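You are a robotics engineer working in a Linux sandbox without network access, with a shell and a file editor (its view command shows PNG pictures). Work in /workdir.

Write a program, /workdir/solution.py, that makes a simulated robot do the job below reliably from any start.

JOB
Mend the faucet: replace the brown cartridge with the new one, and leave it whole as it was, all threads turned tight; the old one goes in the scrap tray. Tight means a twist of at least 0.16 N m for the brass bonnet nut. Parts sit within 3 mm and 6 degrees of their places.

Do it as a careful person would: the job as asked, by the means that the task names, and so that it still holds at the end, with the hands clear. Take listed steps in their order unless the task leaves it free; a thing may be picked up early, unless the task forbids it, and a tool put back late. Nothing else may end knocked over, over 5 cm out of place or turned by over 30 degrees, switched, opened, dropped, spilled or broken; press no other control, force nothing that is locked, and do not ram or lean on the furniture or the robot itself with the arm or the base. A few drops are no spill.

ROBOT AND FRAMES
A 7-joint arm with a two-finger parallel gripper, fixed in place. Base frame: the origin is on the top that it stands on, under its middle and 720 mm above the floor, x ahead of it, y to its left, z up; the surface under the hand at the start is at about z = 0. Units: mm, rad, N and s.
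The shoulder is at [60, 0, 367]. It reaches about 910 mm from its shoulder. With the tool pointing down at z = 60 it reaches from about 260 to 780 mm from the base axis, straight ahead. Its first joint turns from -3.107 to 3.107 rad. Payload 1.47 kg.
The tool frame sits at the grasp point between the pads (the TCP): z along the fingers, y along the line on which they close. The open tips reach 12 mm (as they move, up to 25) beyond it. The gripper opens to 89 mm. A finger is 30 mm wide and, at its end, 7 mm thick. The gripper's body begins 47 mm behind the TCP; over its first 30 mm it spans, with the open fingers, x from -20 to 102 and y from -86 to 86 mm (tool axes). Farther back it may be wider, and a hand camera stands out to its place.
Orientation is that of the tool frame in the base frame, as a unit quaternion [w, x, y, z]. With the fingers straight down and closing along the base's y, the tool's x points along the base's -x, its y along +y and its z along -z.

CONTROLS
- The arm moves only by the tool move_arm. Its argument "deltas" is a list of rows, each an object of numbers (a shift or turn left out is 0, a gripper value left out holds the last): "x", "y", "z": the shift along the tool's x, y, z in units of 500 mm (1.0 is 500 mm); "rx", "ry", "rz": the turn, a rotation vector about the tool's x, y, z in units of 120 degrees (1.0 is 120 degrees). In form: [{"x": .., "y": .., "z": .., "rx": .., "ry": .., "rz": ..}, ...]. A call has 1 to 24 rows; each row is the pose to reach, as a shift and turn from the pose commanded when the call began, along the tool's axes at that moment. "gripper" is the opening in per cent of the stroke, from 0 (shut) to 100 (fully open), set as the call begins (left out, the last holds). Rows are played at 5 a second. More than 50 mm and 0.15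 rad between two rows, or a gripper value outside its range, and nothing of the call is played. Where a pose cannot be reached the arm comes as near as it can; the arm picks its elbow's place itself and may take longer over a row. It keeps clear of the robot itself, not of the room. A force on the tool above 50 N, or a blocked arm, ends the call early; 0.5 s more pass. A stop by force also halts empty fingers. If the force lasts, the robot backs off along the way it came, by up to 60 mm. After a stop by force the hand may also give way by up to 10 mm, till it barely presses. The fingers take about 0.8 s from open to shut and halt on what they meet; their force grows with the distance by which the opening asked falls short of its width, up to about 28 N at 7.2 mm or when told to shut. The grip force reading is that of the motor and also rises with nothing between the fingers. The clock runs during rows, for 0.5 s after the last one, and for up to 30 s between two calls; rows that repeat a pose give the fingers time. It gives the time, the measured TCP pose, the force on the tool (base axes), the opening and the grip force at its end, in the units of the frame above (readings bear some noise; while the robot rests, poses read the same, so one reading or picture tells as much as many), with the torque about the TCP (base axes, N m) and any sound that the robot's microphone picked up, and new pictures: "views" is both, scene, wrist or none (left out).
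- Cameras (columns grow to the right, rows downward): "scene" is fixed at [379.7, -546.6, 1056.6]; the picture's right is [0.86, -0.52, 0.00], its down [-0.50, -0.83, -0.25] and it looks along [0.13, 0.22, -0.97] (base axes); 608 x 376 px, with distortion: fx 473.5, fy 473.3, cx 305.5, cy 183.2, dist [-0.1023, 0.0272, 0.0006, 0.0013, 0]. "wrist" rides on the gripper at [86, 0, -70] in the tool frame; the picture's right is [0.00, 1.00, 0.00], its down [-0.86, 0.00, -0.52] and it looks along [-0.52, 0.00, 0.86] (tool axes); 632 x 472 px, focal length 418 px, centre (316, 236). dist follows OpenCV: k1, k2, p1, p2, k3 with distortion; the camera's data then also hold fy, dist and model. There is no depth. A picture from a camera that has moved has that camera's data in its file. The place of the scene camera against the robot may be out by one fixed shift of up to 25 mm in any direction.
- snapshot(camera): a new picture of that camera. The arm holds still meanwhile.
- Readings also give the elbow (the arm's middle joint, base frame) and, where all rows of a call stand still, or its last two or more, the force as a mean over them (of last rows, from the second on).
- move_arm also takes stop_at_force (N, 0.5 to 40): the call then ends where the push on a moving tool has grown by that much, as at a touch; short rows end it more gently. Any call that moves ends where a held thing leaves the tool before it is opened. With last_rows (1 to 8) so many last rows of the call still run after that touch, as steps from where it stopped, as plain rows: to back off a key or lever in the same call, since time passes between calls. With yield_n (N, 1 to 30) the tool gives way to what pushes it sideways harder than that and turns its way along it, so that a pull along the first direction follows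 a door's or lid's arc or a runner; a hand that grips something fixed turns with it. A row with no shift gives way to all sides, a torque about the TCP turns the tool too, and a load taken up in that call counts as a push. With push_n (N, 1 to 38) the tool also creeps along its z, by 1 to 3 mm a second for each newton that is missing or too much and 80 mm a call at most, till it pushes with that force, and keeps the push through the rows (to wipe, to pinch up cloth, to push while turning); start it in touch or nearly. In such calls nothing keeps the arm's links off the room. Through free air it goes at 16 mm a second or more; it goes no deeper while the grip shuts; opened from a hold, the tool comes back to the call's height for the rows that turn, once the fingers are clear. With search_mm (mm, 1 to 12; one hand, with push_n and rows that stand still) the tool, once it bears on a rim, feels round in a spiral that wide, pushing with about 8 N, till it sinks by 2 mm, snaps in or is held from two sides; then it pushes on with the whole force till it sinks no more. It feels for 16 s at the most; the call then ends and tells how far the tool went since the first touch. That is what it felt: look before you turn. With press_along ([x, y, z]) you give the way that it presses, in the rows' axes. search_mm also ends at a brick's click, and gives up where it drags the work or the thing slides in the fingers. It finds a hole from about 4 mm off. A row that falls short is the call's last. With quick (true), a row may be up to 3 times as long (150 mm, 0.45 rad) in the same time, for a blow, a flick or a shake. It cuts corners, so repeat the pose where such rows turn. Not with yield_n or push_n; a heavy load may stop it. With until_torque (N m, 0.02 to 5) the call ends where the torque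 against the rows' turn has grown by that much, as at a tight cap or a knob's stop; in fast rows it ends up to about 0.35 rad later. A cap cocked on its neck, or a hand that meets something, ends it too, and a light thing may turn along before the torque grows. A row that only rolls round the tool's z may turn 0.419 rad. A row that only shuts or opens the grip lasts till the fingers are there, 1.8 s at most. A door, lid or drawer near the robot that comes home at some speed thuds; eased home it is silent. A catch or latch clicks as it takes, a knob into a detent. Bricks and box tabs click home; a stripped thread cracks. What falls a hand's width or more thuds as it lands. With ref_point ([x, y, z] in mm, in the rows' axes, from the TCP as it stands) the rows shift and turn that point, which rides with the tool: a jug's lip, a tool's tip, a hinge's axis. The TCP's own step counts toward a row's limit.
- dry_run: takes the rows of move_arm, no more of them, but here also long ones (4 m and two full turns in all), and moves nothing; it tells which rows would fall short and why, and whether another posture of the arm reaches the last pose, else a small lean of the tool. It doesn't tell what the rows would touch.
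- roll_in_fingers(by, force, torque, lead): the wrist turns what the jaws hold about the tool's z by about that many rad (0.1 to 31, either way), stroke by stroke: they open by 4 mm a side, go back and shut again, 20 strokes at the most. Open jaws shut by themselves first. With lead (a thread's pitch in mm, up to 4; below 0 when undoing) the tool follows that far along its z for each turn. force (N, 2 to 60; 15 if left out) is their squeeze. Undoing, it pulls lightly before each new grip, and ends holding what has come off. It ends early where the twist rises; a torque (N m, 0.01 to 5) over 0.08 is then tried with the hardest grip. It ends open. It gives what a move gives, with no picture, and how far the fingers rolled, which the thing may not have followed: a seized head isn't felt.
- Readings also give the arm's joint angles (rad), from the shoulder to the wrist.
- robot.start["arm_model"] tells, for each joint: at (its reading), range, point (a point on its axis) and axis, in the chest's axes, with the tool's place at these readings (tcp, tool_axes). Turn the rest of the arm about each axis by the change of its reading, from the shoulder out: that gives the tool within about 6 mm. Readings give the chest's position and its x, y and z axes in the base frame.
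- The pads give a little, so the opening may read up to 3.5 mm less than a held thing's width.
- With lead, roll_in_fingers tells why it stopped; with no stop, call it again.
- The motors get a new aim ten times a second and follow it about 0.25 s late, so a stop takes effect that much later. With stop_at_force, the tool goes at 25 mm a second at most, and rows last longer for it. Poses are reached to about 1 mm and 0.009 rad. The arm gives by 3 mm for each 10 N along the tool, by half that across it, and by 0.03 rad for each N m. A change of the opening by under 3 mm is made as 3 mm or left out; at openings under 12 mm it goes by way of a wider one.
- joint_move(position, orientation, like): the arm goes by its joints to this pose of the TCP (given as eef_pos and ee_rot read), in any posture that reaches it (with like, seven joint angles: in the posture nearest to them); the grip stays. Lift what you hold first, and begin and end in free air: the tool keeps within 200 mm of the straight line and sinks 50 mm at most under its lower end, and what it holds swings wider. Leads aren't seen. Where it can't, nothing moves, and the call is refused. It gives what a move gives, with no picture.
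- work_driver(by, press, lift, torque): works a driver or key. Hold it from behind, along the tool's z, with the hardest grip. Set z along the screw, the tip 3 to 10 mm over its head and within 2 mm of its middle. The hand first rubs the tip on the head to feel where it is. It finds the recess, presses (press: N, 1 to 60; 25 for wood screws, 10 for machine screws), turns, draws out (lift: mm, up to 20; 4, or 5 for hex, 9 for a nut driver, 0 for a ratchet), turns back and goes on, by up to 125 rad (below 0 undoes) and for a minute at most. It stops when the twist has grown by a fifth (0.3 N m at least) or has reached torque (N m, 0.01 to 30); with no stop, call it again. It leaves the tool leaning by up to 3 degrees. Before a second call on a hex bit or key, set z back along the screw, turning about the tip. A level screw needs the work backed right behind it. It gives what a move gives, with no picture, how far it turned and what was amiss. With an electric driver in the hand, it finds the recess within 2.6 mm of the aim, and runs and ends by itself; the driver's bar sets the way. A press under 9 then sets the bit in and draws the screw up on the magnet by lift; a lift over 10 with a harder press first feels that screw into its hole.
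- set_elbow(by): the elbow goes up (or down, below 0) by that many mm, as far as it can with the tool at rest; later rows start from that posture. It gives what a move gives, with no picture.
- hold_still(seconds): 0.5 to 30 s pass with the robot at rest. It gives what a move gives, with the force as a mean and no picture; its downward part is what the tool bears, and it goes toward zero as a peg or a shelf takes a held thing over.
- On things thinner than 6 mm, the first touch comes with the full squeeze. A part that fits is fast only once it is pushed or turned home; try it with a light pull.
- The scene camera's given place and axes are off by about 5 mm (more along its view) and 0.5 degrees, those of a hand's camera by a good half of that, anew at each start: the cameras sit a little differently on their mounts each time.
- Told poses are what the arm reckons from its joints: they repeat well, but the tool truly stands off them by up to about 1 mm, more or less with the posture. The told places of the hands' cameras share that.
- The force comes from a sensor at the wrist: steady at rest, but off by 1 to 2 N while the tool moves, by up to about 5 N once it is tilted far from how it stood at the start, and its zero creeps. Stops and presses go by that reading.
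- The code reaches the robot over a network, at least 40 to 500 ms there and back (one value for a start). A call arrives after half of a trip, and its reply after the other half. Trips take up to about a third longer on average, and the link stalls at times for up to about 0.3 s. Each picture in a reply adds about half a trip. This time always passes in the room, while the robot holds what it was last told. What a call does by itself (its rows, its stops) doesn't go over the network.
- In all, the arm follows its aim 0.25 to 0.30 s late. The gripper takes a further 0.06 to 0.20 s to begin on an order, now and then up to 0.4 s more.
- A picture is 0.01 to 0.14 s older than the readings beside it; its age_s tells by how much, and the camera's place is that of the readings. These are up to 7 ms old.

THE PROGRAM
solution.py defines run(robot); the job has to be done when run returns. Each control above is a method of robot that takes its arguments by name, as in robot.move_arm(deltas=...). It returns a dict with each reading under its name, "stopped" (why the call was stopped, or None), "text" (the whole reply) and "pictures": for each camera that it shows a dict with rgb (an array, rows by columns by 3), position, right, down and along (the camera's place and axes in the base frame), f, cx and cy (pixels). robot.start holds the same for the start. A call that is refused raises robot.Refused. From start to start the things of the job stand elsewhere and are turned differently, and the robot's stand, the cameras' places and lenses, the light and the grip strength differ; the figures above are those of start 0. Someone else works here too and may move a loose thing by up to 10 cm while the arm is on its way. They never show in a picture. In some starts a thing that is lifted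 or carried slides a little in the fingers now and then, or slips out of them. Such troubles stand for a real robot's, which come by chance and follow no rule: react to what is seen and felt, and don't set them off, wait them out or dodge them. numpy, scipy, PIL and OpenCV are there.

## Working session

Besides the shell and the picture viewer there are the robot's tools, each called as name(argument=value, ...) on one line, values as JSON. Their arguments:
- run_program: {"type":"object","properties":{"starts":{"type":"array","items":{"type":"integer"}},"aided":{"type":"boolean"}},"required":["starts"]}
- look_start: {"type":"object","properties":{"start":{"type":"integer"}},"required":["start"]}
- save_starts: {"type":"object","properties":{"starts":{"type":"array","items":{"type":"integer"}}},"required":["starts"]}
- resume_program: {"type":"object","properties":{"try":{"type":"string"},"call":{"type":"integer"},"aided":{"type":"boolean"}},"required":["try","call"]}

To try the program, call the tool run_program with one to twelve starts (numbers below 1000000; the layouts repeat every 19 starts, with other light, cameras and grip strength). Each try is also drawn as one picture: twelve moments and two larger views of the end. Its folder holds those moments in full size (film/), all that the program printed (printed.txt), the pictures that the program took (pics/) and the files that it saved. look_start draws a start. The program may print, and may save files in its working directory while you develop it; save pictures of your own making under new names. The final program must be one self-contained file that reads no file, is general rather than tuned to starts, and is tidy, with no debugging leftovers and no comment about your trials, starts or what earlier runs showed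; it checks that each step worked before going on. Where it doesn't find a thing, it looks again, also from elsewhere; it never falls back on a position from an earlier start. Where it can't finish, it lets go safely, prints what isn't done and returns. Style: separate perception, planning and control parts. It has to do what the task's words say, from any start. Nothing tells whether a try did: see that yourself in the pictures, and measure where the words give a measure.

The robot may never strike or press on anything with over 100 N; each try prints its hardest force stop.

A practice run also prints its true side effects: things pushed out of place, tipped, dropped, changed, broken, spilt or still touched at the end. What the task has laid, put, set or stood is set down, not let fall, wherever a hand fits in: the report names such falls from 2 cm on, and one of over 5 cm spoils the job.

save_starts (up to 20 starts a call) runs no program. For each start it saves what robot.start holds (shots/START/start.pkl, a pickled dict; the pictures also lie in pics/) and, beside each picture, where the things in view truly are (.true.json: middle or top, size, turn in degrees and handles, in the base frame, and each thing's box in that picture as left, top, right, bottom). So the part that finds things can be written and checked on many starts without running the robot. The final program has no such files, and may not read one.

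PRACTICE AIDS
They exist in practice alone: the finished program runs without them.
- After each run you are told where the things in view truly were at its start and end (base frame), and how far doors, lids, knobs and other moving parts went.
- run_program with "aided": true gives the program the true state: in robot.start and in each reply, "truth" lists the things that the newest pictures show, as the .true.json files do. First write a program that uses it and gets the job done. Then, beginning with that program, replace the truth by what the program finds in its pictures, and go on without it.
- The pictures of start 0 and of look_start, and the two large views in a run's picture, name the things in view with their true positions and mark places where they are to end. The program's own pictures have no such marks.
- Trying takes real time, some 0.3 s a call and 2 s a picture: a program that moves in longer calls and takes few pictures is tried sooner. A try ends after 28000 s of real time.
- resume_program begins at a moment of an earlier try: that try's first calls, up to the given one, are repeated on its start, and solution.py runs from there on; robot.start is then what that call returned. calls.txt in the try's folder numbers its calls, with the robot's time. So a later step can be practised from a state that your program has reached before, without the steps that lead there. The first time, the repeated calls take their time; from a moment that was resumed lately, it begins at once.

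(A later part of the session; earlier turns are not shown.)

View /tmp/m.png

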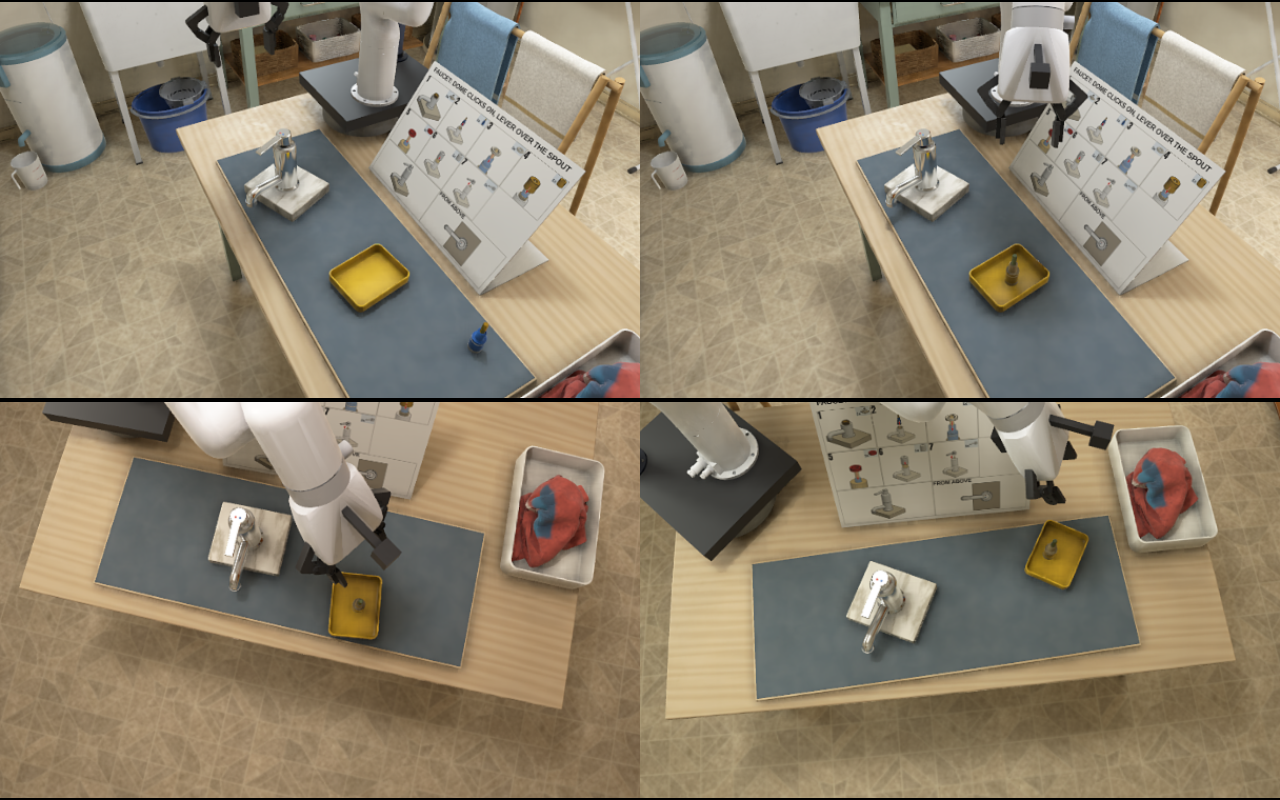

